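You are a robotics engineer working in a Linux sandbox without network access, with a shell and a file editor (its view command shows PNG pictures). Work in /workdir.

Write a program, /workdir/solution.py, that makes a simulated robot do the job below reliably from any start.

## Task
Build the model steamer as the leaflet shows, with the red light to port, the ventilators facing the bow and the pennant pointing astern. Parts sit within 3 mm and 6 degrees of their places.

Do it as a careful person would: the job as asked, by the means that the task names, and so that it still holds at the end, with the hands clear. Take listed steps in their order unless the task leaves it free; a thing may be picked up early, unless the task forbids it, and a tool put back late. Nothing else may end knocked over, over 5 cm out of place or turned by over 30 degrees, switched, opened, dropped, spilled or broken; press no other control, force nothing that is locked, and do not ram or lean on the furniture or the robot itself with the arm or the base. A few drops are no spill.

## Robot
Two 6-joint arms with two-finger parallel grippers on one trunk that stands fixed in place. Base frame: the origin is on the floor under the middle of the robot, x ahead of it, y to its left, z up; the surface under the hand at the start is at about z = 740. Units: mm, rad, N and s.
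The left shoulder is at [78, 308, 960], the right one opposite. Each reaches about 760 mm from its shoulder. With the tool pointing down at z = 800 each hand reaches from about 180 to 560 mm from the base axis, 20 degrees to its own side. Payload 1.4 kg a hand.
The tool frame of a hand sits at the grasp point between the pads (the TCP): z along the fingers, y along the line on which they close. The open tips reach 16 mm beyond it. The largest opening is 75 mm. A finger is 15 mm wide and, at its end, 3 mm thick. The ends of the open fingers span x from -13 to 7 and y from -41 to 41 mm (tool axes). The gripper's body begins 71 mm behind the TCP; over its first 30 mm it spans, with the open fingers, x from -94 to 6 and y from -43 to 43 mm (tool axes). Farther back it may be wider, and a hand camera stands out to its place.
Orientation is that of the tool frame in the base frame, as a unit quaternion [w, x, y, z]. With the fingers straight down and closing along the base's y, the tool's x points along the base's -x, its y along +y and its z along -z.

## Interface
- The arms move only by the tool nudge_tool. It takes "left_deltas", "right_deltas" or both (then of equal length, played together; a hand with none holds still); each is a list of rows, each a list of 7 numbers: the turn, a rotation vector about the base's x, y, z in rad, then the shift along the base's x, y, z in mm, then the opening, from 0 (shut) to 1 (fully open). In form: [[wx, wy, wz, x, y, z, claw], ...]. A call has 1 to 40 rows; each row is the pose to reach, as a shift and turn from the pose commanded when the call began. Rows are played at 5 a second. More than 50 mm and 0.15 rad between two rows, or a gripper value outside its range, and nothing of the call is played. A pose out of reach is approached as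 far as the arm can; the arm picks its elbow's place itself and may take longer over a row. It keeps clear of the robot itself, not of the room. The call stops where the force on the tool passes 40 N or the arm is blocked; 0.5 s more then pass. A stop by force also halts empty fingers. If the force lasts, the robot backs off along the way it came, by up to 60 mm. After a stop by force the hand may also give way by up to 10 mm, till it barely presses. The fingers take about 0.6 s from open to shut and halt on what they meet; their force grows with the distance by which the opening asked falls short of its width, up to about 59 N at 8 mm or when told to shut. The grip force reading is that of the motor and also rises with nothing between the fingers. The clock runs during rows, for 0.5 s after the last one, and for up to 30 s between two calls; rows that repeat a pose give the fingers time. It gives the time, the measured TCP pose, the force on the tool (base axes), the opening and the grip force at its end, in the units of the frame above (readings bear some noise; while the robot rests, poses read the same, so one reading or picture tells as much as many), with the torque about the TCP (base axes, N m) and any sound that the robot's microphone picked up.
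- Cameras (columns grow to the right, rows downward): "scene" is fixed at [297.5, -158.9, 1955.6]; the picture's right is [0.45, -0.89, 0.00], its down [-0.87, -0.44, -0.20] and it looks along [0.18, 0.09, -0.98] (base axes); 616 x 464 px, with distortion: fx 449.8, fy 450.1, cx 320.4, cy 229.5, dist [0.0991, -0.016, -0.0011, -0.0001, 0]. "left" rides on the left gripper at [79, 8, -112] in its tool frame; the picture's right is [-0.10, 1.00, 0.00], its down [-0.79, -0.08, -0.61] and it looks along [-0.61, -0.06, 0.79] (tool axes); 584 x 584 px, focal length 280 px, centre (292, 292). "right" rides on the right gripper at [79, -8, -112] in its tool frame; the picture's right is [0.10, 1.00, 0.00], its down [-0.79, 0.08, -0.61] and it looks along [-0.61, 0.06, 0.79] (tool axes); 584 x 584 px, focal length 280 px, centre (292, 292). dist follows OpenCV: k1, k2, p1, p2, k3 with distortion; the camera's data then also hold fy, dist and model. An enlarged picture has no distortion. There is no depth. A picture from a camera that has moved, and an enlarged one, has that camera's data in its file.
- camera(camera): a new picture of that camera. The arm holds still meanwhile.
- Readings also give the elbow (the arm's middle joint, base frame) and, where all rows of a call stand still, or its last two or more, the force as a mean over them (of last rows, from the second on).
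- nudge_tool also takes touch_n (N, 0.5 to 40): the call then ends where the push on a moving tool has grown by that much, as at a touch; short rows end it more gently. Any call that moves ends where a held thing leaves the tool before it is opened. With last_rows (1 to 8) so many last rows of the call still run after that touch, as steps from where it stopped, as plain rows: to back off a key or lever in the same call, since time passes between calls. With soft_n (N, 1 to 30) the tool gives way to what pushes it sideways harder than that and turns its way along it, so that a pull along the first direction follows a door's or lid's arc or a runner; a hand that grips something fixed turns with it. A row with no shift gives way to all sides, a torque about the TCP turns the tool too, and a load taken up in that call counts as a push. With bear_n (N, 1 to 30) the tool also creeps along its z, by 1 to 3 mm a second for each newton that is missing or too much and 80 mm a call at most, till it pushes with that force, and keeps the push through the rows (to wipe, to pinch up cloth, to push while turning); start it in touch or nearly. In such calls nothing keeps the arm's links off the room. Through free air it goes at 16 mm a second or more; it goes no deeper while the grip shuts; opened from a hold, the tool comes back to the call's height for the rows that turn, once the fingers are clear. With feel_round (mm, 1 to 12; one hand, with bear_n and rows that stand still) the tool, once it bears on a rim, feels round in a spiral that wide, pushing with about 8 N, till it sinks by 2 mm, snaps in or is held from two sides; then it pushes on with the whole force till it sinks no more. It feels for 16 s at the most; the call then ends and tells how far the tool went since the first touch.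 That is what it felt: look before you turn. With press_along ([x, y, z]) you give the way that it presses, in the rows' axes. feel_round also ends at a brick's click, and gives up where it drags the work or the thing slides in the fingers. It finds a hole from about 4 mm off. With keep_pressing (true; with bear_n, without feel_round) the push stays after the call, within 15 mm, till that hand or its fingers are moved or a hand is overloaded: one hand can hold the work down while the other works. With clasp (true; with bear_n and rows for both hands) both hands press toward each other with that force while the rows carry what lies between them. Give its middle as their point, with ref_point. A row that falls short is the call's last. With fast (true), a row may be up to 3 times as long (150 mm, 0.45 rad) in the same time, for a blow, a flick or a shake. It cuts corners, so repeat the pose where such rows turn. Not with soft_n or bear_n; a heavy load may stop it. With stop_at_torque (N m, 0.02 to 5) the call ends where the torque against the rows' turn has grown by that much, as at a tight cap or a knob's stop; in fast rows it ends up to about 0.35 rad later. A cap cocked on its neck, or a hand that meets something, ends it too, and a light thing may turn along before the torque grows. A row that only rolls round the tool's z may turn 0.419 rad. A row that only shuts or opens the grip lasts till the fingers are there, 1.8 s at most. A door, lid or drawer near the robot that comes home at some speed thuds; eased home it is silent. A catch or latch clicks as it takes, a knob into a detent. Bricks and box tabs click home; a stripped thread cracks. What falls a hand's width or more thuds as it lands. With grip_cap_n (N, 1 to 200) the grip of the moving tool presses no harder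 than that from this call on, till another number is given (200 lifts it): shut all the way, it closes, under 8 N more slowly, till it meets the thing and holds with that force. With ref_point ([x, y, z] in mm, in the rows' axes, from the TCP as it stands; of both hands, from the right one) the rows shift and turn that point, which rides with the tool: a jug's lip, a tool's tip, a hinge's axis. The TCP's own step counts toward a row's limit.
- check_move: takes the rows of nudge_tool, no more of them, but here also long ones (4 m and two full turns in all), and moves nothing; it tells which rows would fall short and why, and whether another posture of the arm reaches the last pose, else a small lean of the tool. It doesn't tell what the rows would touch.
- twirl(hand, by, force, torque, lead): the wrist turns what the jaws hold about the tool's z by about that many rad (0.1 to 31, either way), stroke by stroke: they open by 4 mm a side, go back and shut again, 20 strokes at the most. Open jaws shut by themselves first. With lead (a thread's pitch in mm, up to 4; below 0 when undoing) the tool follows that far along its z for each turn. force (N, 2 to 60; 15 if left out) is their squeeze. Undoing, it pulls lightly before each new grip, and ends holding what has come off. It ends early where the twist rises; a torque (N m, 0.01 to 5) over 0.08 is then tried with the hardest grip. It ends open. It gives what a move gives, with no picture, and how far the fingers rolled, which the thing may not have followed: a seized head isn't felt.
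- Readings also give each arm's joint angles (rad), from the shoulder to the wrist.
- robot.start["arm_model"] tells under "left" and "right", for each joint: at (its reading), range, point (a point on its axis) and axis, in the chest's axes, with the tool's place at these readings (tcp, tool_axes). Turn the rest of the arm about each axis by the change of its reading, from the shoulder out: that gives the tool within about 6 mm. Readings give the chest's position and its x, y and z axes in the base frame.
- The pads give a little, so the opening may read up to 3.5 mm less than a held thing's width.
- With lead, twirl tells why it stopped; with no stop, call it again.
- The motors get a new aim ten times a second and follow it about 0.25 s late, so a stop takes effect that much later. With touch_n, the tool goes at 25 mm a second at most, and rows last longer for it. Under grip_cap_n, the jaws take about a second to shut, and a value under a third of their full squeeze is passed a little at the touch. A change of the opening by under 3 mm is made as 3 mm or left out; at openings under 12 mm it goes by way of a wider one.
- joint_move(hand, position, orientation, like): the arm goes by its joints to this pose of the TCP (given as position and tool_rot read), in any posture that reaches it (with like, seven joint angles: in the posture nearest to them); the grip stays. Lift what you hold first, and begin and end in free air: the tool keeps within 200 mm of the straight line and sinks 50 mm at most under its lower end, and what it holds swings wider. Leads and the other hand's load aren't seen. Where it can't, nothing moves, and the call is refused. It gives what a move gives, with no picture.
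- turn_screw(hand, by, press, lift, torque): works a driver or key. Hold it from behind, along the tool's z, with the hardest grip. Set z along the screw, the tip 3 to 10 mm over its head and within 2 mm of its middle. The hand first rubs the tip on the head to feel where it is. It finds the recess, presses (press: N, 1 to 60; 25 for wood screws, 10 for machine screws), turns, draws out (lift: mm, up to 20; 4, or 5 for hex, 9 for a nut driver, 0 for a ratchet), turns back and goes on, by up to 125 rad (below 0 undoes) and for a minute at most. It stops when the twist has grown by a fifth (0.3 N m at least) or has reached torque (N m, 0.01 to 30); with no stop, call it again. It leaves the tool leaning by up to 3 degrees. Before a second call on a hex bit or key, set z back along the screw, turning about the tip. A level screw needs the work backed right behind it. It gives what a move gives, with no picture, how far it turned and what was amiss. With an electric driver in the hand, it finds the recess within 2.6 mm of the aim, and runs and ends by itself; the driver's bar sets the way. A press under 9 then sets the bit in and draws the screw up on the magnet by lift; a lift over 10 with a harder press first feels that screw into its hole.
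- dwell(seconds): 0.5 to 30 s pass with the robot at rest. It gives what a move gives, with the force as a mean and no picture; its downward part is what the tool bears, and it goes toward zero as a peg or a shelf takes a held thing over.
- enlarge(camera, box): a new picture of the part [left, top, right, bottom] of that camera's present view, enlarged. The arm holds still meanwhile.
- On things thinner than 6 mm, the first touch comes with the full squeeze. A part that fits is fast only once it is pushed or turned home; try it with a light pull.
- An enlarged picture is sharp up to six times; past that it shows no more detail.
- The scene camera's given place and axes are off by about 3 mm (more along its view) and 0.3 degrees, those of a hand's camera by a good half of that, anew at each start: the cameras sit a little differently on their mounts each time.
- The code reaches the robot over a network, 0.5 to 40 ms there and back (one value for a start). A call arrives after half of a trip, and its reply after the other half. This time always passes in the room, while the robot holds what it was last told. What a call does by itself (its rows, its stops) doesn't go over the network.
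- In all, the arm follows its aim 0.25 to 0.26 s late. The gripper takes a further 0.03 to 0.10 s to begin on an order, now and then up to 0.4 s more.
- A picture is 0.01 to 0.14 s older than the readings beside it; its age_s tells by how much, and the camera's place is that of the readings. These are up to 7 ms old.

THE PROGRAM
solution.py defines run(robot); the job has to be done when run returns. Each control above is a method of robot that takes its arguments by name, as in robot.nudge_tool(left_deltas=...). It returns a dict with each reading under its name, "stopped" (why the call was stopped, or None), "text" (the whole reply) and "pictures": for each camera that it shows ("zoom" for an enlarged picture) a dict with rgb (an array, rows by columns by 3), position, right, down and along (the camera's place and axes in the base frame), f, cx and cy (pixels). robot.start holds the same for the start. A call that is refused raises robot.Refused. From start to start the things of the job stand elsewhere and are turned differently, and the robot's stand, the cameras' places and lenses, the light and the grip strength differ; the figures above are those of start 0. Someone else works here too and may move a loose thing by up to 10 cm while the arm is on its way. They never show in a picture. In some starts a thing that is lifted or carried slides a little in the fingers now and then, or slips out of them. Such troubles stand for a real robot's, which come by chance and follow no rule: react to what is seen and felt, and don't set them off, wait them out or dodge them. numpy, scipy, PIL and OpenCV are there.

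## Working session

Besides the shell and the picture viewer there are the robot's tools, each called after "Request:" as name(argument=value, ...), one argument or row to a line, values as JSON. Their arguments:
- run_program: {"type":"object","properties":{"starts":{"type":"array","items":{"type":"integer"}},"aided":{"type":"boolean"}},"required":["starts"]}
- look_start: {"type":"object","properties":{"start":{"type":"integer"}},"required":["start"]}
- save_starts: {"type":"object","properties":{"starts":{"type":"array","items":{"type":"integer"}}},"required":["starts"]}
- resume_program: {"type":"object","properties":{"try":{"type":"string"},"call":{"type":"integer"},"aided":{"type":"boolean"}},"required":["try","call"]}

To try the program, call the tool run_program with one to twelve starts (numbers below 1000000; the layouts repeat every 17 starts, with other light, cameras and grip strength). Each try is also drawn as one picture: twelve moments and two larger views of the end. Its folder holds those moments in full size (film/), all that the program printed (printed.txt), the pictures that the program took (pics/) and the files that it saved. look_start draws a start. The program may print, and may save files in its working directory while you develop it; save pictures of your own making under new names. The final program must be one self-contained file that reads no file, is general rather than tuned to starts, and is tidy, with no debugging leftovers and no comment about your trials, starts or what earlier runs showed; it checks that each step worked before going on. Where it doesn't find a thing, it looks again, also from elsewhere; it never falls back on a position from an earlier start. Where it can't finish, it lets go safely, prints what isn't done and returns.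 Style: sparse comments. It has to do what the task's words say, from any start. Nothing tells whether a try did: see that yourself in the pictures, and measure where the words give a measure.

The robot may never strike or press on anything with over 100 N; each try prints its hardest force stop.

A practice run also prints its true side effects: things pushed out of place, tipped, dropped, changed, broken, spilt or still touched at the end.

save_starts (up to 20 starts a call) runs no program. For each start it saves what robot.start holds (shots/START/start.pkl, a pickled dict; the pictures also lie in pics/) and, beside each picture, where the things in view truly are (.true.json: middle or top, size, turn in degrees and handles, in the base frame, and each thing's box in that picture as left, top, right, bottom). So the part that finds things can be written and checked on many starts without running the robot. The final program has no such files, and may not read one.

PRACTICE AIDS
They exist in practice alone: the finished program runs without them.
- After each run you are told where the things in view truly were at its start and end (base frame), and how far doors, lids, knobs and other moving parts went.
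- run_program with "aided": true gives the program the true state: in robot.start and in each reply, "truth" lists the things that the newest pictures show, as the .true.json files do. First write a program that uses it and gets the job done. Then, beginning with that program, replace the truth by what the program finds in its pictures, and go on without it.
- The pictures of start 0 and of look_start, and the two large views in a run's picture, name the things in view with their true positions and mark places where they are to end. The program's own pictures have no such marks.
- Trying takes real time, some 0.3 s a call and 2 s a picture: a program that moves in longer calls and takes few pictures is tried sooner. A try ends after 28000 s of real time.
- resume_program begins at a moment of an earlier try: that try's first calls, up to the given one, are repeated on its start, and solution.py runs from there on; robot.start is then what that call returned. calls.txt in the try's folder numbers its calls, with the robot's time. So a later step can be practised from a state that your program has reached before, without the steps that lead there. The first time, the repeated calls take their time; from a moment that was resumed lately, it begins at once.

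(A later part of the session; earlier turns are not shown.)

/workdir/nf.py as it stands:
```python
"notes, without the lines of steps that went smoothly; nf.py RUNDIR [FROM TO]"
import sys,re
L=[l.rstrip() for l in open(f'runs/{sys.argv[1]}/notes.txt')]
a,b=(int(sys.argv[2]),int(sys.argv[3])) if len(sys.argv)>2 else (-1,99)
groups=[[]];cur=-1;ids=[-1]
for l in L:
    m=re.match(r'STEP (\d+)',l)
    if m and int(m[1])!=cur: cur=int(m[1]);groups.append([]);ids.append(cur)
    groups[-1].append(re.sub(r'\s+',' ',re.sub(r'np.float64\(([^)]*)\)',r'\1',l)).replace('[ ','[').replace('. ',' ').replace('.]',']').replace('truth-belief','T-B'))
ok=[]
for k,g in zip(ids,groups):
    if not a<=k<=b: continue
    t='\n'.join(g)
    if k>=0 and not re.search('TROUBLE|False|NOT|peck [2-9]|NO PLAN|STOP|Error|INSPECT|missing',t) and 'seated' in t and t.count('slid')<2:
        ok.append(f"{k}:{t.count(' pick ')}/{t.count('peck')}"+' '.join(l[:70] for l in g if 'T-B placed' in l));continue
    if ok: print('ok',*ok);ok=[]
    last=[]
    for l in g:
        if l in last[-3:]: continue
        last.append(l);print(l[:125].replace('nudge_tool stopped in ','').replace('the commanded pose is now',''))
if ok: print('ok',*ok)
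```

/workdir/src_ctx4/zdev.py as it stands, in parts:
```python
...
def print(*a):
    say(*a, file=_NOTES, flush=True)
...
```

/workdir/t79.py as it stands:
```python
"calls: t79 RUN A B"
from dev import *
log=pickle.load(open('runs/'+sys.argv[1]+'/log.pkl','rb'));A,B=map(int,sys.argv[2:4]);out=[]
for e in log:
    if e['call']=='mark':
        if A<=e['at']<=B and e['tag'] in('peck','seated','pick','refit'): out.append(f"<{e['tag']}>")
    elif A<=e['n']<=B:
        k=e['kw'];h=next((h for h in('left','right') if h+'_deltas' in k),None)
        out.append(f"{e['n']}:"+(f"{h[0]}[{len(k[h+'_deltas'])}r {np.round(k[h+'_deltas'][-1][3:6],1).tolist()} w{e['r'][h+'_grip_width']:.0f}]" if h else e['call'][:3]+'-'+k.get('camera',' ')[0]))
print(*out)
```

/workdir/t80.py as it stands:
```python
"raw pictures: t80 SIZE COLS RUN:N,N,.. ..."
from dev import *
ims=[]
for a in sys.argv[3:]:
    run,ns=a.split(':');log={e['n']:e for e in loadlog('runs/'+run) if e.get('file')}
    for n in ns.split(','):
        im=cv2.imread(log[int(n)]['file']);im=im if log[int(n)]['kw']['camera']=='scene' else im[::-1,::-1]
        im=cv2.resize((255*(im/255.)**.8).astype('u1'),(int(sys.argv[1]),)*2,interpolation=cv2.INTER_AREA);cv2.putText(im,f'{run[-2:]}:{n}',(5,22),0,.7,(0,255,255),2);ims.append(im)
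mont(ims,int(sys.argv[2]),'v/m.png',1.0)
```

```bash
cd /workdir; export OMP_NUM_THREADS=1 OPENBLAS_NUM_THREADS=1; python3 nf.py 024_start81 17 17; python3 t79.py 024_start81 705 730
```

```text
STEP 17 n 653 pick flagstaff r w6 t38>36 ln0 e95/142 fr20/20 c19 ->[230 -240 0]t0
STEP 17 n 664 hold flagstaff r w6 t36>36 ln1 e142/142 fr20/20 c0 ->[230 -240 0]t0
 peck 0 n1 lead 20 land [0.5 0.1] rot [0.6 -1.3 0.2] h 28 -> [-1.9 -0.2 12.4]
 in drop 0.0 h -0.9 seen [-0 0 -0.1 -0.5 -0 -1.3]
 from above [233.31 -236.91 0.89] lean 22 yaw -145 686
STEP 17 n 687 pick flagstaff l w6 t76>54 ln0 e91/45 fr15/20 c20
STEP 17 n 697 hold flagstaff l w6 t76>53 ln3 e90/51 fr0/20 c23
 peck 0 n4 lead 22 land [0.5 0.4] rot [0.4 -1.3 0.9] h 30 -> [1.7 -2.1 10.2]
 in drop 0.0 h 5.9 seen [-0.1 0.4 2.5 0.4 1.1 6.4]
 STOP 719 row 18 (left hand): the force on the tool passed its limit at 40 N (the readings are from aft
TROUBLE 719 the arm stopped short: stopped in row 18 (left hand): the force on the tool passed its limit at 40 N (the reading
 from above [-208.21 -0.06 62.73] lean 2 yaw 117 723
STEP 17 n 723 pick flagstaff l w6 t64>66 ln0 e101/119 fr8/4 c16
STEP 17 n 733 hold flagstaff l w6 t67>67 ln-1 e121/121 fr4/4 c14
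 slid [-4.01 0.79 -2.2 0.71 -0.22 -0.14]
STEP 17 n 737 hold flagstaff l w6 t68>68 ln-0 e123/123 fr8/8 c11
 peck 0 n1 lead 22 land [0.4 -0.2] rot [-0.4 -0.7 0.3] h 32 -> [0.1 0.1 19.5]
 in drop 0.0 h 19.0 seen [-2.2 8.5 19.3 -0.8 -2.4 19.6]
STEP 17 n 759 hold flagstaff l w6 t78>75 ln3 e129/127 fr0/4 c20
 lost? 0.5 1 0.5
 peck 0 n2 lead 22 land [-0.1 0.1] rot [0 -0.5 -0.7] h 29 -> [1.1 -0.3 20.8]
 peck 1 n1 lead 22 land [0.1 -0.2] rot [-0.1 -0.6 -0.7] h 29 -> [0.7 0 20.8]
 peck 2 n1 lead 22 land [-0.9 0 ] rot [-0.4 0 -0.6] h 28 -> [-0.8 -0.3 16.4]
 in drop 0.0 h 1.3 seen [-0.3 0.4 -1.3 -1 -1.3 1.7]
 from above [-207.83 -0.02 62.6 ] lean 1 yaw 163 785
 seated flagstaff sup 0.85 n 293 v2 [-1.4 0.5 -16.6 -0.4 -0 0.1]
 NOT home
STEP 17 n 787 pick flagstaff l w6 t72>72 ln0 e125/127 fr8/4 c19
 seated flagstaff sup 0.72 n 425 v2 [-1.4 0.5 -16.8 -0.3 -0 -0 ]
STEP 17 n 800 hold flagstaff l w6 t71>71 ln-0 e126/126 fr8/8 c6
 peck 0 n1 lead 22 land [-0.3 -0 ] rot [-0.6 0.1 -0.2] h 30 -> [-1.2 0.2 13.4]
 in drop 0.0 h -0.6 seen [-0.3 -0.9 -0.1 0.4 0.2 -0.1]
 from above [-208.05 0.13 62.57] lean 1 yaw 180 819
 seated flagstaff sup 0.85 n 317 v2 [-0.8 -0.1 -0.4 -0.1 0.2 0.1]
705:enl-l 706:enl-r 707:l[5r [1.4, 1.9, -3.9] w5] 708:l[4r [-0.4, 0.4, -2.9] w5] 709:l[4r [-0.3, -0.5, -1.8] w5] 710:l[4r [0.1, 0.5, 2.0] w5] 711:l[20r [-1.0, 0.9, -15.5] w5] <peck> 712:l[18r [0.6, 0.7, -16.3] w5] 713:l[19r [-0.1, 0.2, -0.1] w5] 714:l[18r [-0.5, -1.2, -0.0] w5] 715:cam-l 716:enl-l 717:enl-r 718:l[1r [0.0, 0.0, 0.0] w24] 719:l[18r [0.8, 29.4, 18.1] w24] 720:joi-  721:l[21r [-43.3, -26.3, 74.2] w24] 722:cam-l 723:enl-l <refit> 724:l[15r [-16.2, 36.9, -63.5] w15] 725:cam-l 726:enl-l <refit> 727:l[7r [8.4, -16.3, -8.4] w15] 728:l[9r [9.5, -21.7, -9.9] w15] 729:l[1r [0.0, 0.0, 0.0] w5] <pick> 730:l[6r [0.3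, -0.1, 20.4] w5]
```

```bash
cd /workdir; cat src/e_arm.py src/j_plan.py
```

```text
# ---------------------------------------------------------------- the arms

LOWEST = np.array([-140, -80, 27, -86, -86, -116]) * DEG
HIGHEST = np.array([140, 112, 154, 86, 86, 116]) * DEG
FRICTION = np.array([0.28, 0.95, 0.5, 0.5, 0.5, 0.4]) * DEG
SCATTER = np.array([0.13, 0.2, 0.25, 0.17, 0.13, 0.1]) * DEG
BACKLASH = 0.125 * DEG
STIFFNESS = np.array([80, 80, 80, 10, 10, 10]) * 1000.0
WRIST_TO_TCP = np.array([44.0, 0.0, 166.35])
FOREARM, CRANK = math.hypot(60, 245), math.atan2(60, 245)
OPEN = 75.0
ASIDE, WATCHING = (65, 0, 90, 75, 0, 0), (38, 13, 88, 63, 66, 70)


def chain(q):
    """The tool's pose, and a point and the axis of each joint, seen from the arm's foot."""
    A = rz(q[0])
    shoulder = 20 * A[:, 0]
    elbow = shoulder + A @ ry(q[1]) @ (0, 0, 264)
    wrist = elbow + A @ ry(q[1] + q[2]) @ (-60, 0, 245)
    link = A @ ry(q[1] + q[2] + q[3])
    knuckle = wrist + 74 * link[:, 2]
    R = link @ rx(q[4]) @ rz(q[5])
    return (pose(knuckle + R @ WRIST_TO_TCP, R), np.array([np.zeros(3), shoulder, elbow, wrist, knuckle, knuckle]),
            np.array([UP, A[:, 1], A[:, 1], A[:, 1], link[:, 0], R[:, 2]]))


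def unchain(T):
    """Joint angles for an array of tool poses; nan where the arm is too short."""
    R = T[..., :3, :3]
    w = T[..., :3, 3] - R @ WRIST_TO_TCP
    swing = np.arctan2(w[..., 1], w[..., 0])
    c, s = np.cos(swing)[..., None], np.sin(swing)[..., None]
    out, across = c * R[..., 0, :] + s * R[..., 1, :], c * R[..., 1, :] - s * R[..., 0, :]
    pitch = np.arctan2(out[..., 2], R[..., 2, 2]) % (2 * math.pi)
    x, z = np.hypot(w[..., 0], w[..., 1]) - 20 - 74 * np.sin(pitch), w[..., 2] - 74 * np.cos(pitch)
    with np.errstate(invalid='ignore'):
        bend = np.arccos((x * x + z * z - 264 ** 2 - FOREARM ** 2) / (2 * 264 * FOREARM))
    lift = np.arctan2(x, z) - np.arctan2(FOREARM * np.sin(bend), 264 + FOREARM * np.cos(bend))
    return np.stack([swing, lift, bend + CRANK, pitch - lift - bend - CRANK,
                     -np.arcsin(np.clip(across[..., 2], -1, 1)), np.arctan2(across[..., 0], across[..., 1])], -1)


def leeway(q):
    """Degrees to the nearest joint limit."""
    return np.nan_to_num(np.minimum(q - LOWEST, HIGHEST - q).min(-1) / DEG, nan=-99.0)


def weight_torques(q):
    upper, fore, hand = np.sin(q[..., 1]), np.sin(q[..., 1] + q[..., 2] - CRANK), np.sin(q[..., 1:4].sum(-1))
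    return np.stack([8.2 * upper + 4.7 * fore + 1.5 * hand, 4.7 * fore + 1.5 * hand, 1.5 * hand], -1)


def tool(p, yaw=0.0, tilt=0.0):
    return pose(p, rz(yaw) @ ry(math.pi - tilt))


class Trouble(Exception):
    """A step went wrong; the job looks again and goes on from what it sees."""


class Arm:
    """One arm. It learns from its pictures how far the real hand is from where the motors say."""

    FOOT, JOINTS, SAG, MOUNT, PLAY, SLACK = (slice(a, b) for a, b in ((0, 6), (6, 12), (12, 15), (15, 21), (21, 27), (27, 30)))
    DOUBT = np.r_[[0.6 * DEG] * 3, 10, 10, 8, np.array([1, 1, 1.2, 3.5, 3, 3.5]) * DEG, np.array([0.03, 0.07, 0.25]) * DEG,
                  [0.2 * DEG] * 3, [1.7] * 3, np.array([0.13, 0.06, 0.06, 0.1, 0.13, 0.1]) * DEG, [0.35] * 3]

    def __init__(self, robot, hand, gripper):
        self.robot, self.hand, self.gripper, self.side = robot, hand, gripper, 1.0 if hand == 'left' else -1.0
        self.foot = pose((60, 300 * self.side, 960))
        self.error, self.cov = np.zeros(30), np.diag(self.DOUBT ** 2)
        self.error[self.SAG] = np.array([0.05, 0.1, 0.65]) * DEG
        self.q, self.lost, self.bias, self.mate, self.resting = None, 0.0, np.zeros(6), None, False
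        self.read(robot.start)
        first = robot.start['pictures'][hand]
        self.mount = inv(self.foot @ chain(self.q)[0]) @ camera_pose(first)
        self.f, self.size = first['f'], len(first['rgb'])
        self.aim, self.claw, self.squeeze, self.fingers_found = self.q.copy(), 1.0, 200, False
        self.held, self.grasp, self.grip, self.grip_doubt, self.in_step = None, None, None, None, False

    def angles(self, q, doubt, told):
        """Refines joint angles, doubtful by so many degrees, by the tool's pose as told."""
        T, points, axes = chain(q)
        J, W = np.c_[axes, np.cross(axes, T[:3, 3] - points)].T, spread(0.05, 0.08)
        return q + np.linalg.solve(J.T @ W @ J + np.eye(6) / (doubt * DEG) ** 2, J.T @ W @ gap(self.foot @ T, told))

    def read(self, reply):
        j, s = reply[self.hand + '_joint angles'], -self.side
        q = np.array([s * j[0], j[1], j[3], j[4], s * (j[5] - math.pi / 2), s * j[6]])
        w, *xyz = reply[self.hand + '_tool_rot']
        told = pose(reply[self.hand + '_position'], Rotation.from_quat([*xyz, w]).as_matrix())
        self.width, q = float(reply[self.hand + '_grip_width']), self.angles(q, 0.04, told)
        if self.q is not None:
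            moved = np.abs(q - self.q)
            self.lost = np.clip(self.lost - 0.9 * (q[0] - self.q[0]), -BACKLASH, BACKLASH)
            keep = np.ones(30)
            keep[self.PLAY] = np.exp(-moved / (1.0 * DEG) - moved.max() / (30 * DEG))
            keep[self.SLACK] = math.exp(-moved.max() / (10 * DEG))
            self.error *= keep
            self.cov = self.cov * np.outer(keep, keep) + np.diag(self.DOUBT ** 2 * (1 - keep ** 2))
        self.q, self.oriented, self.twin = q, False, None

    def onlooker(self):
        """A copy that finds itself in its pictures without teaching the arm; it lasts until the arm moves."""
        if self.twin is None:
            self.twin = copy.copy(self)
            self.twin.resting = True
            self.twin.error, self.twin.cov = self.error.copy(), self.cov + np.diag(self.DOUBT ** 2) / 36
        return self.twin

    def bent(self, q):
        out = self.error[self.JOINTS] + self.error[self.PLAY] + 0 * q
        out[..., 0] += self.lost
        out[..., 1:4] += weight_torques(q) * self.error[self.SAG]
        return out

    def base(self):
        e = self.error
        return pose(self.foot[:3, 3] + e[3:6] + e[self.SLACK], rotmat(e[:3]))

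    def pose(self, q=None):
        q = self.q if q is None else q
        return self.base() @ chain(q + self.bent(q))[0]

    def eye(self):
        e = self.error[self.MOUNT]
        return twist(e, self.mount[:3, 3]) @ self.mount

    def solve(self, T):
        q = unchain(inv(self.base()) @ T)
        return q - self.bent(q - self.error[self.JOINTS])

    def jacobian(self, point, q=None):
        q = self.q if q is None else q
        base = self.base()
        _, points, axes = chain(q + self.bent(q))
        axes = axes @ base[:3, :3].T
        return np.c_[axes, np.cross(axes, point - apply(base, points))].T

    def limb(self, q):
        """For each row of joint angles, points along the underside of the wrist, its motor and the forearm."""
        q = q + self.bent(q)
        upper, fore, link = (np.stack([np.sin(a), np.cos(a)], -1) for a in (q[:, 1], q[:, 1:3].sum(1) - CRANK, q[:, 1:4].sum(1)))
        wrist = 264 * upper + FOREARM * fore + (20, 0)
        motor = [wrist + 74 * link + k * link[:, ::-1] * (-1, 1) for k in (0, 40, 78)]
        line = np.stack([*motor, wrist + 37 * link, *[wrist - k * fore for k in (0, 35, 70, 110)]], 1)
        c, s = np.cos(q[:, :1]), np.sin(q[:, :1])
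        return apply(self.base(), np.concatenate([np.stack([c * line[..., 0] - s * y, s * line[..., 0] + c * y, line[..., 1] - 42], -1)
                                                  for y in (-22, 22)], 1))

    def posture(self, degrees):
        """Joint angles given for the left arm."""
        return np.multiply(degrees, (self.side, 1, 1, 1, self.side, self.side)) * DEG

    def links(self, q):
        """The whole arm, roughly, as bodies."""
        T, joints, _ = chain(q)
        bars = [pose(a, Rotation.align_vectors([b - a], [UP])[0].as_matrix()) for a, b in zip(joints[1:3], joints[2:4])]
        return [(self.gripper.link, self.foot @ bar, 0.0) for bar in (*bars, T @ pose((-38, 0, -275)))]

    def sensitivity(self, point, with_arm=True):
        """How each unknown error turns the camera about a point and shifts it there."""
        T, J = self.pose(), self.jacobian(point)
        R, lens = T[:3, :3], apply(T, self.mount[:3, 3])
        H = np.zeros((6, 30))
        H[:3, 15:18], H[3:, 15:18], H[3:, 18:21] = R, np.cross(R.T, point - lens).T, R
        if with_arm:
            H[:3, :3], H[3:, :3] = np.eye(3), np.cross(np.eye(3), point - self.foot[:3, 3]).T
            H[3:, 3:6] = H[3:, self.SLACK] = np.eye(3)
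            H[:, self.JOINTS] = H[:, self.PLAY] = J
            H[:, self.SAG] = J[:, 1:4] * weight_torques(self.q)
        return H

    def learn(self, camera, pivot, info, with_arm=True):
        """Takes in where the camera was found, from evidence of that weight about the pivot."""
        H = self.sensitivity(pivot, with_arm)
        S, gain = H @ self.cov @ H.T, self.cov @ H.T
        before = self.pose()
        for _ in range(3):
            now = (self.pose() if with_arm else before) @ self.eye()
            self.error += gain @ np.linalg.solve(S, motion(camera @ inv(now), pivot))
        self.cov -= gain @ np.linalg.solve(info @ S + np.eye(6), info) @ gain.T
        self.cov = (self.cov + self.cov.T) / 2

    def camera(self):
        return self.pose() @ self.eye()

    def doubt(self, pivot, with_arm=True):
        H = self.sensitivity(pivot, with_arm)
        return H @ self.cov @ H.T

    def play(self, path, opening=None, **options):
        """Commands a row of joint angles after another, with more rows between those that lie too far apart."""
        if opening is not None:
            self.claw = min(1.0, max(0.0, opening / OPEN))
        path = list(path)
        while path:
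            origin, last, rows = chain(self.aim)[0], self.aim, [np.zeros(6)]
            while path and len(rows) <= 40 and norm(rows[-1][:3]) < 2:
                row = gap(origin, chain(path[0])[0])
                if max(norm((row - rows[-1])[:3]), norm((row - rows[-1])[3:]) * 0.003, np.abs(path[0] - last).max()) > 0.145:
                    path.insert(0, (last + path[0]) / 2)
                else:
                    rows.append(row)
                    last = path.pop(0)
            reply = self.robot.nudge_tool(**{self.hand + '_deltas': [[*row.tolist(), self.claw] for row in rows[1:]]}, **options)
            self.read(reply)
            self.aim = np.array(last)
            if reply['stopped'] or np.abs(self.q - self.aim).max() > 10 * DEG:
                self.aim, self.in_step = self.q.copy(), False
                raise Trouble(f"the arm stopped short: {reply['stopped']}")
            if self.held and self.width < 2.5:
                raise Trouble('the part has left the fingers')

    def jump(self, q):
        """Goes to joint angles by an absolute order, which also tells what the arm is aiming at."""
        T = self.foot @ chain(q)[0]
        x, y, z, w = Rotation.from_matrix(T[:3, :3]).as_quat().tolist()
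        s = -self.side
        like = [float(a) for a in (s * q[0], q[1], 0, q[2], q[3], s * q[4] + math.pi / 2, s * q[5])]
        with contextlib.suppress(self.robot.Refused):
            self.read(self.robot.joint_move(hand=self.hand, position=T[:3, 3].tolist(), orientation=[w, x, y, z], like=like))
            self.aim, self.in_step = np.array(q), True

    def rows(self, via, step):
        """Splits a path in joint space into rows of about step mm."""
        path, last = [], via[0]
        for q in via[1:]:
            move = gap(chain(last)[0], chain(q)[0])
            n = int(max(norm(move[3:]) / step, norm(move[:3]) / (0.003 * step), np.abs(q - last).max() / (0.003 * step))) + 1
            path += [last + (q - last) * (i + 1) / n for i in range(n)]
            last = q
        return path

    def leaning(self, via, step):
        """Rows through joint angles that lean into each joint's friction on the way."""
        path = np.array([self.q, *self.rows([self.q, *via], step)])
        lean = FRICTION * np.clip(np.diff(path, axis=0) / (0.04 * DEG), -1, 1)
        return [self.q + lean[0], *(path[1:] + lean)]

    def follow(self, via, step=35.0, opening=None, free=True):
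        """Moves through joint angles; in free air it learns how far the joints come to rest from their aim."""
        ahead = self.leaning(via, step)
        self.bias *= math.exp(-norm(via[-1] - self.q) / (40 * DEG))
        self.play([*ahead, ahead[-1], via[-1]] - self.bias, opening)
        miss = (self.q - via[-1]) * free
        self.bias = np.clip(self.bias + 0.7 * (miss - np.clip(miss, -SCATTER / 2, SCATTER / 2)), -1.5 * DEG, 1.5 * DEG)

    def glide(self, T, step=8.0):
        """Moves the tool along a straight line, as far as it reaches."""
        start = self.pose()
        move = gap(start, T)
        n = int(norm(move[3:]) / 10) + 1
        via = self.solve(np.array([twist(move * (i + 1) / n, start[:3, 3]) @ start for i in range(n)]))
        via = list(itertools.takewhile(lambda q: leeway(q) > min(-4, leeway(self.q) - 1), via))
        if via:
            self.follow(via, step)

    def lowered(self, depth):
        """The joint angles that lower the tool by the shoulder alone; friction holds the other joints where they are."""
        return self.q - np.eye(6)[1] * depth / self.jacobian(self.pose()[:3, 3])[5, 1]

    def press(self, q, point, force, stir):
        """Moves to joint angles, presses down there at a point while stirring sideways (both in N), and eases off."""
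        ahead = self.leaning([q], 2.5)
        give = self.jacobian(point, q)[3:].T / STIFFNESS[:, None]
        loads = [-UP * force * k for k in (0, 0.4, 0.8)] + [rz(k * math.pi / 3) @ (stir, 0, -force) for k in range(7)]
        way = [*ahead, *[ahead[-1] + give @ load for load in (*loads, loads[2])], q]
        self.play(way - self.bias)

    def trim(self, offset, T, weight, tries):
        """Brings the frame at offset from the tool to the pose T, by as few joints as will do, until the weighted error is below one."""
        for tried in range(tries):
            now = self.pose() @ offset
            miss, J = weight @ gap(now, T), weight @ self.jacobian(now[:3, 3])
            if norm(miss) < 1 + 0.12 * tried:
                return
            options = []
            for count in range(1, 7):
                for joints in map(list, itertools.combinations(range(6), count)):
                    A, dq = J[:, joints], np.zeros(6)
                    dq[joints] = np.linalg.solve(A.T @ A + np.eye(count) / (2 * DEG) ** 2, A.T @ miss)
                    scatter = norm(A, axis=0) * np.hypot(SCATTER[joints], 0.15 * dq[joints])
                    blocked = leeway(self.q + dq) < min(0, leeway(self.q))
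                    options.append((norm(miss - J @ dq) ** 2 + norm(scatter) ** 2 + 1e3 * blocked, dq))
            dq = min(options, key=lambda option: option[0])[1]
            dq *= min(1, 3 * DEG / np.abs(dq).max())
            dq[0] += (self.lost + math.copysign(BACKLASH, dq[0])) * bool(dq[0])
            self.follow([self.q + dq], 8.0)
< truncated lines 292-306 >
...(self.robot.camera(camera=self.hand)['pictures'][self.hand])

    def enlarge(self, centre, half):
        half = min(max(half, self.size / 12), self.size / 2)
        centre = np.clip(centre, half, self.size - half)
        box = [int(round(v)) for v in (*(centre - half), *(centre + half))]
        return self.picture(self.robot.enlarge(camera=self.hand, box=box)['pictures']['zoom'])

    def zoom(self, point, radius):
        x, y, depth = apply(inv(self.camera()), point)
        return self.enlarge(self.size / 2 + self.f * np.array([x, y]) / depth, self.f * radius / depth)


# ---------------------------------------------------------------- choosing the hand, the grasp and where to change grasp

BACK = 45.0
HOVER = 22.0


class Station:
    """A pose in which a part can stay, how far it slides into it, and the cost of each arm and grasp there."""

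    def __init__(self, T, lead=0.0, toll=0.0, step=None):
        self.T, self.lead, self.toll, self.step = T, lead, toll, step
        self.drop = 0.0 if step is None or LEAFLET[step][0] == 'flagstaff' else np.clip(lead - 5, 0, 8)
        self.after = self
        self.exact, self.cost, self.turn, self.free = False, None, None, None


class Stop:
    """The part's pose at one end of a move, and how wide the hand opens there."""

    def __init__(self, part, station, grasps, arm, g):
        self.station, self.turn, self.free = station, part.kind.same[station.turn[arm, g]], station.free[arm, g]
        self.T, self.cost = station.T @ self.turn, station.cost[arm, g]
        self.opening = np.clip(grasps.width[g] + np.clip(self.free + 1.5, 4, 18), 13, OPEN)


class Move:
    def __init__(self, site, part, grasps, arm, g, start, goal, cost):
        self.part, self.arm, self.grasp, self.width, self.cost = part, site.arms[arm], grasps.T[g], grasps.width[g], cost
        self.start, self.goal = (Stop(part, station, grasps, arm, g) for station in (start, goal))


def reach_cost(site, arm, Ts, station):
    """How awkward these tool poses are, with the ways to them along the fingers and from above."""
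    spare = leeway(arm.solve(Ts))
    ok = spare > 1.5
    near = Ts[ok]
    back, raised = near @ pose((0, 0, -BACK)), arm.solve(pose((0, 0, station.lead + HOVER / 2)) @ near)
    least = np.min([spare[ok], leeway(arm.solve(back)) + 1, leeway(raised) + 1], 0)
    camera = near[:, 2, :3] @ arm.mount[:3, 3]
    from_trunk = site.hand.from_trunk(back)
    cost = np.full(spare.shape, np.inf)
    cost[ok] = np.where((least > 1.5) & (from_trunk > 0), 1 + near[:, 2, 2], np.inf)
    wishes = ((12, least, 6), (80, camera, 60), (30, from_trunk, 25), (66, np.nan_to_num(raised[:, 2]) / DEG, 10 if station.lead > 5 else 24))
    cost[ok] += sum((np.maximum(0, wanted - have) / unit) ** 2 for wanted, have, unit in wishes)
    return cost


def rate(site, part, station, grasps, room=None):
    """Fills in a station's costs; without the room, only the table or the mat counts as an obstacle."""
    Ts = (station.T @ part.kind.same)[:, None] @ grasps.T
    floor = MAT_TOP - MAT_THICK if room else min(MAT_TOP, apply(station.T, part.shape.points)[:, 2].min())
    widths, free = np.ceil(grasps.width / 2) * 2, np.zeros(Ts.shape[:2])
    for width in np.unique(widths):
        some = Ts[:, widths == width]
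        free[:, widths == width] = 3 * ((some[..., 2, :3] @ site.hand.corners(width + 2).T).min(-1) + some[..., 2, 3] + station.drop - floor)
    free[(part.kind.same[:, 2, 2] < 0) & (station.step is not None)] = 0
    costs = np.full((2, *free.shape), np.inf)
    for arm, cost in zip(site.arms, costs):
        cost[free > 1] = reach_cost(site, arm, Ts[free > 1], station)
    for width in np.unique(widths) if room else ():
        for back in (0, 15, BACK):
            wanted = np.isfinite(costs.min(0)) & (widths == width) & (free > 0.4)
            some = pose((0, 0, station.drop)) @ Ts[wanted] @ pose((0, 0, -back))
            free[wanted] = np.minimum(free[wanted], 0.1 * back + room.clearance(some, site.hand.points(width + 2), 3))
    costs += np.where(free > 0.4, (np.maximum(0, 12 - free) / 3.5) ** 2 + 4 * (free < 1), np.inf)
    if part.kind.spins and station.step is not None:
        costs += 10 * grasps.snagging(site.hand, part.shape, station.drop + 3)
    for arm, cost in zip(site.arms, costs) if room else ():
        cost[np.isfinite(cost)] += np.where(room.above(arm.limb(arm.solve(Ts[np.isfinite(cost)]))) > 0, 0, np.inf)
    station.cost, station.turn, station.exact = costs.min(1), costs.argmin(1), room is not None
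    station.free = free[station.turn, np.arange(len(widths))]


def free_spots(site, kind, room, T, raised):
    """Stations where the part can lie as in the pose T, on the table or raised on the ship: the roomiest, well apart."""
    X, Y = (np.mgrid[-190:191:5.0, -30:1:5.0] if raised else np.mgrid[-480:481:15.0, -270:10:15.0]).reshape(2, -1)
    middle = apply(T, kind.mass_centre) * (1, 1, 0)
    places = apply(site.ship, np.c_[X, Y, 0 * X]) * (1, 1, 0)
    points = thinned(apply(T, kind.rim) * (1, 1, 0), kind.shape.radius / 6) - middle
    core = np.vstack([points * min(1.3, 0.3 + 14 / kind.shape.radius), box(-8, 8, -8, 8, 0, 0)])
    under = room.heights.ravel()[room.cells(places[:, None] + core)]
    places[:, 2] = under.max(1)
    places = places[(np.ptp(under, axis=1) < 0.5) & ((places[:, 2] > MAT_TOP + 1) == raised) & (places[:, 2] < MAT_TOP + 110)]
    if not len(places):
        return []
    spare = room.clearance(np.array([pose(place + UP) for place in places]), points, 100)
    others = norm(places[:, None] - [p.middle() for p in site.parts], axis=2)
    spare += (spare > 19) * np.minimum(np.sort(others, 1)[:, 1], 90) / 5
    found = []
    for i in np.argsort(-spare):
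        if spare[i] > 7 and len(found) < 12 and all(norm(places[i, :2] - other.T[:2, 3]) > 75 for other in found):
            found.append(Station(shifted(T, places[i] - middle), 0, ((38 - spare[i]) / 20) ** 2 + 4 * raised))
    return found


def stopovers(site, part, room, thorough):
    """Places where a part can be set down and taken again."""
    kind, found = part.kind, []
    turns = [pose(R=rz(a * DEG)) for a in range(0, 360, 30)]
    own = turns[:max(1, 12 // len(kind.same))]
    for T, lead, name in site.sockets(part.name) if kind.round or not kind.pegs_apart else []:
        if all(norm((T - other.T)[:2, 3]) > 8 for other in site.lying(part)):
            found += [Station(T @ turn, lead, (name != part.name) + (T[2, 3] > MAT_TOP + 30)) for turn in own]
    for k, rest in enumerate(kind.rests):
        tipping, on_end = kind.tipping(rest), abs(rest[2, 2]) > 0.99
        if (tipping < 10 * DEG and (on_end or not kind.round)) or (k and part.T[2, 2] > 0.75 and not thorough):
            continue
        for T in [turn @ rest for turn in (own if on_end else turns)]:
            spots = free_spots(site, kind, room, T, False)
            spots += free_spots(site, kind, room, T, True) if thorough and not k else []
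            for station in spots:
                station.toll += 3 * bool(k)
                rocks = thorough and tipping > 15 * DEG and (on_end or not kind.round) and station.T[2, 3] < MAT_TOP + 60
                found += [station, *(tipped(site, kind, station, tipping) if rocks else [])]
    return found


def tipped(site, kind, station, tipping):
    """Stations at which the part is let go on its edge, so that it rocks down onto its face."""
    found = []
    radials = [math.atan2(*(station.T[:3, 3] - arm.foot[:3, 3])[1::-1]) for arm in site.arms]
    ways = [a + b for a in radials for b in (0, math.pi)]
    if not kind.round:
        side = min(station.T[:3, :2].T, key=lambda axis: abs(axis[2]))
        ways = [math.atan2(side[1], side[0]) + k * math.pi / 2 for k in range(4)]
    for way in ways:
        move = twist(np.r_[rz(way)[:, 1] * min(0.6 * tipping, 22 * DEG), 0, 0, 0], station.T[:3, 3])
        rise = apply(station.T, kind.shape.points)[:, 2].min() - apply(move @ station.T, kind.shape.points)[:, 2].min()
        found.append(Station(shifted(move @ station.T, UP * rise), 0, station.toll + 3))
        found[-1].after = station
    return found


def lead_of(site, part):
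    """How far a part has to rise to come free."""
    rises = [T[2, 3] + lead - part.T[2, 3] for T, lead, _ in site.sockets(part.name) if norm((T - part.T)[:2, 3]) < 6]
    return max([0, *rises]) + 3


def cheapest(site, part, start, seat, stations, grasps, room, toll):
    """The first leg of the cheapest way from start to seat: where it ends, the arm and grasp, and the whole cost."""
    stations = [seat, *stations]
    after = [stations.index(station.after) for station in stations]
    tolls = np.array([toll + station.toll for station in stations])
    for _ in range(80):
        costs = np.array([station.cost for station in stations])
        value = np.r_[0, np.full(len(stations) - 1, np.inf)]
        for _ in range(4):
            onward = costs + value[:, None, None] + grasps.cost
            value[1:] = ((costs + onward.min(0)).min((1, 2))[after] + tolls)[1:]
        chain, here = [], start
        while here is not seat and len(chain) < 5:
            total = here.cost + onward
            k, *index = np.unravel_index(total.argmin(), total.shape)
            chain.append((stations[k], index, total.min()))
            here = stations[k].after
        rough = {end for station, _, _ in chain for end in (station, station.after) if not end.exact}
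        if np.isinf(chain[0][2]):
            break
        if not rough:
            return chain[0]
        for station in rough:
            rate(site, part, station, grasps, room)
    return None


def departure(site, part, room):
    """The grasps for a part and its present station; for a part in hand, that grasp is the only one there."""
    grasps, start = site.grasps(part), Station(part.T, lead_of(site, part))
    for k, arm in enumerate(site.arms):
        if arm.held is part:
            own = in_hand(arm)
            grasps = Grasps(own + list(zip(grasps.T, grasps.width, grasps.cost)))
            size = (2, len(grasps.cost))
            start.cost, start.turn, start.free = np.full(size, np.inf), np.zeros(size, int), np.zeros(size)
            start.cost[k, :len(own)] = 0
            return grasps, start
    rate(site, part, start, grasps, room)
    return grasps, start


def in_hand(arm):
    """The present grasp, also as if the part could be set down a little askew."""
    G = inv(arm.grip)
    across = unit(G[:3, 1] * (1, 1, 0))
    most, toll = 3 if arm.held.kind.pegs_apart else 6, 0.6 if arm.held.name in RACK_HOLES else 0.15
    return [(pose(R=rotmat((a * across + b * np.cross(UP, across)) * DEG)) @ G, arm.width + 1, toll * (a * a + b * b))
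            for a in range(-most, most + 1, 3) for b in range(-most, most + 1, 3) if a * a + b * b < 1.3 * most ** 2]


def narrowed(grasps, stations):
    """The best grasps for each of these stations and a sample of the others; the stations keep only those."""
    rng = np.random.default_rng(0)
    keep = [rng.permutation(len(grasps.cost))[:150]]
    for row in (row for station in stations for row in station.cost + grasps.cost):
        good = np.argsort(row)[:np.isfinite(row).sum()]
        keep += [good[:15], rng.permutation(good[:400])[:45], rng.permutation(good)[:30]]
    keep = np.unique(np.concatenate(keep))
    for station in stations:
        station.cost, station.turn, station.free = (a[:, keep] for a in (station.cost, station.turn, station.free))
    return grasps.only(keep)


def plan(site, part, step):
    """The first move on the cheapest way of a part to its seat."""
    room, seat = site.room(but=part, step=step), Station(site.seat(step), LEAFLET[step][4], step=step)
    grasps, start = departure(site, part, room)
    rate(site, part, seat, grasps, room)
    toll, least = 4 + 3 * site.stopovers[part.name], sum((s.cost + grasps.cost).min() for s in (start, seat))
    if np.isinf(least):
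        return None
    best = cheapest(site, part, start, seat, [], grasps, room, toll)
    if best is None or best[2] > least + toll + 1:
        grasps = narrowed(grasps, [start, seat])
        for thorough in (False, True):
            stations = stopovers(site, part, room, thorough)
            for station in stations:
                rate(site, part, station, grasps)
            best = cheapest(site, part, start, seat, stations, grasps, room, toll) or best
            if best and best[2] < least + 2 * toll + 6:
                break
    return best and Move(site, part, grasps, *best[1], start, best[0], best[2])


def any_way_up(site, arm, room):
    """Stations at which the held part is let go just above the table, whichever way up it then is."""
    found = []
    for yaw, tilt in itertools.product(range(-60, 61, 30), (0, 25, 50)):
        T = tool((0, 0, 0), yaw * DEG, tilt * DEG)
        T[2, 3] = 2 - apply(T, site.carried(arm, OPEN))[:, 2].min()
        found += free_spots(site, arm.held.kind, room, T @ arm.grip, False)
    for station in found:
        station.toll += 25
    return found


def plan_aside(site, part, away_from=None):
    """A move of a part to a free spot."""
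    room = site.room(but=part)
    grasps, start = departure(site, part, room)
    grasps = narrowed(grasps, [start])
    stations = [station for station in stopovers(site, part, room, part.T[2, 2] < 0.75) if station.T[2, 3] < MAT_TOP + 70
                and (away_from is None or norm(station.T[:3, 3] - away_from) > 110 + part.shape.radius)
                and (part.refusals < 3 or not station.lead)]
    stations += [station for arm in site.arms if arm.held is part for station in any_way_up(site, arm, room)]
    for station in stations:
        rate(site, part, station, grasps)
    for _ in range(60 if stations else 0):
        totals = np.array([start.cost + station.cost + grasps.cost + station.toll for station in stations])
        k, *index = np.unravel_index(totals.argmin(), totals.shape)
        if stations[k].exact and np.isfinite(totals.min()):
            return Move(site, part, grasps, *index, start, stations[k], totals.min())
        rate(site, part, stations[k], grasps, room)
    return None


def revised(site, move):
    """The move for the part as it really sits in the hand, down to the seat if there is room; None if it is too hard now."""
    part, old, k = move.part, move.goal.station, site.arms.index(move.arm)
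    room, grasps, options = site.room(but=part, step=old.step), Grasps(in_hand(move.arm)), []
    for drop in {0.0, old.drop}:
        station = Station(old.T, old.lead, old.toll, old.step)
        station.drop, station.after = drop, old.after
        rate(site, part, station, grasps, room)
        costs = station.cost[k] + grasps.cost
        options.append(Move(site, part, grasps, k, costs.argmin(), station, station, costs.min() + 0.8 * bool(drop)))
    best = min(options, key=lambda option: option.cost)
    best.goal.cost = move.goal.cost
    return best if best.cost < move.goal.cost + 7 else None
```

```bash
cd /workdir; export OMP_NUM_THREADS=1 OPENBLAS_NUM_THREADS=1; python3 t80.py 440 4 024_start81:715,716,717,722; python3 - <<'E'
import pickle,numpy as np
np.set_printoptions(suppress=True,precision=1,linewidth=200)
log=pickle.load(open('runs/024_start81/log.pkl','rb'))
for e in log:
    if e['call']=='mark' or not 711<=e['n']<=721: continue
    r=e['r']
    if e['call'] in('nudge_tool','joint_move'):
        print(e['n'],r['left_position'],r['left_ft_force'],r['left_joint angles'],r['left_elbow'],r.get('stopped'))
E
```

```text
711 [579.5, 132.8, 905.7] [-7.4, -1.4, -3.0] [0.115, 1.073, 0.0, 0.632, 1.265, 0.646, -1.496] [310.0, 271.2, 1086.0] None
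712 [578.7, 134.1, 901.1] [-11.9, -1.0, -2.0] [0.103, 1.066, 0.0, 0.679, 1.237, 0.607, -1.517] [310.0, 273.9, 1087.9] None
713 [579.9, 133.5, 901.1] [-12.2, -0.8, -1.2] [0.105, 1.086, 0.0, 0.639, 1.26, 0.614, -1.518] [312.1, 273.0, 1083.0] None
714 [578.8, 133.3, 901.0] [-12.6, -0.3, -1.8] [0.11, 1.063, 0.0, 0.677, 1.234, 0.63, -1.51] [309.1, 271.9, 1088.1] None
718 [576.3, 133.7, 891.2] [2.7, 0.9, 1.4] [0.11, 1.072, 0.0, 0.696, 1.227, 0.63, -1.515] [310.0, 272.1, 1086.0] None
719 [613.3, 162.1, 876.0] [1.5, 0.0, -2.7] [0.052, 1.211, 0.0, 0.497, 1.239, 0.628, -1.616] [327.1, 286.1, 1052.8] stopped in row 18 (left hand): the force on the tool passed its limit at 40 N (the readings are from after the stop); the commanded pose is now the measured one
720 [610.4, 162.0, 864.0] [10.9, 0.2, -1.1] [0.052, 1.234, 0.0, 0.492, 1.248, 0.63, -1.616] [329.1, 286.0, 1047.1] None
721 [570.2, 136.5, 945.5] [0.5, 0.0, 0.7] [0.314, 0.524, 0.0, 1.445, 0.408, 1.592, 0.037] [204.1, 253.0, 1189.1] None
```

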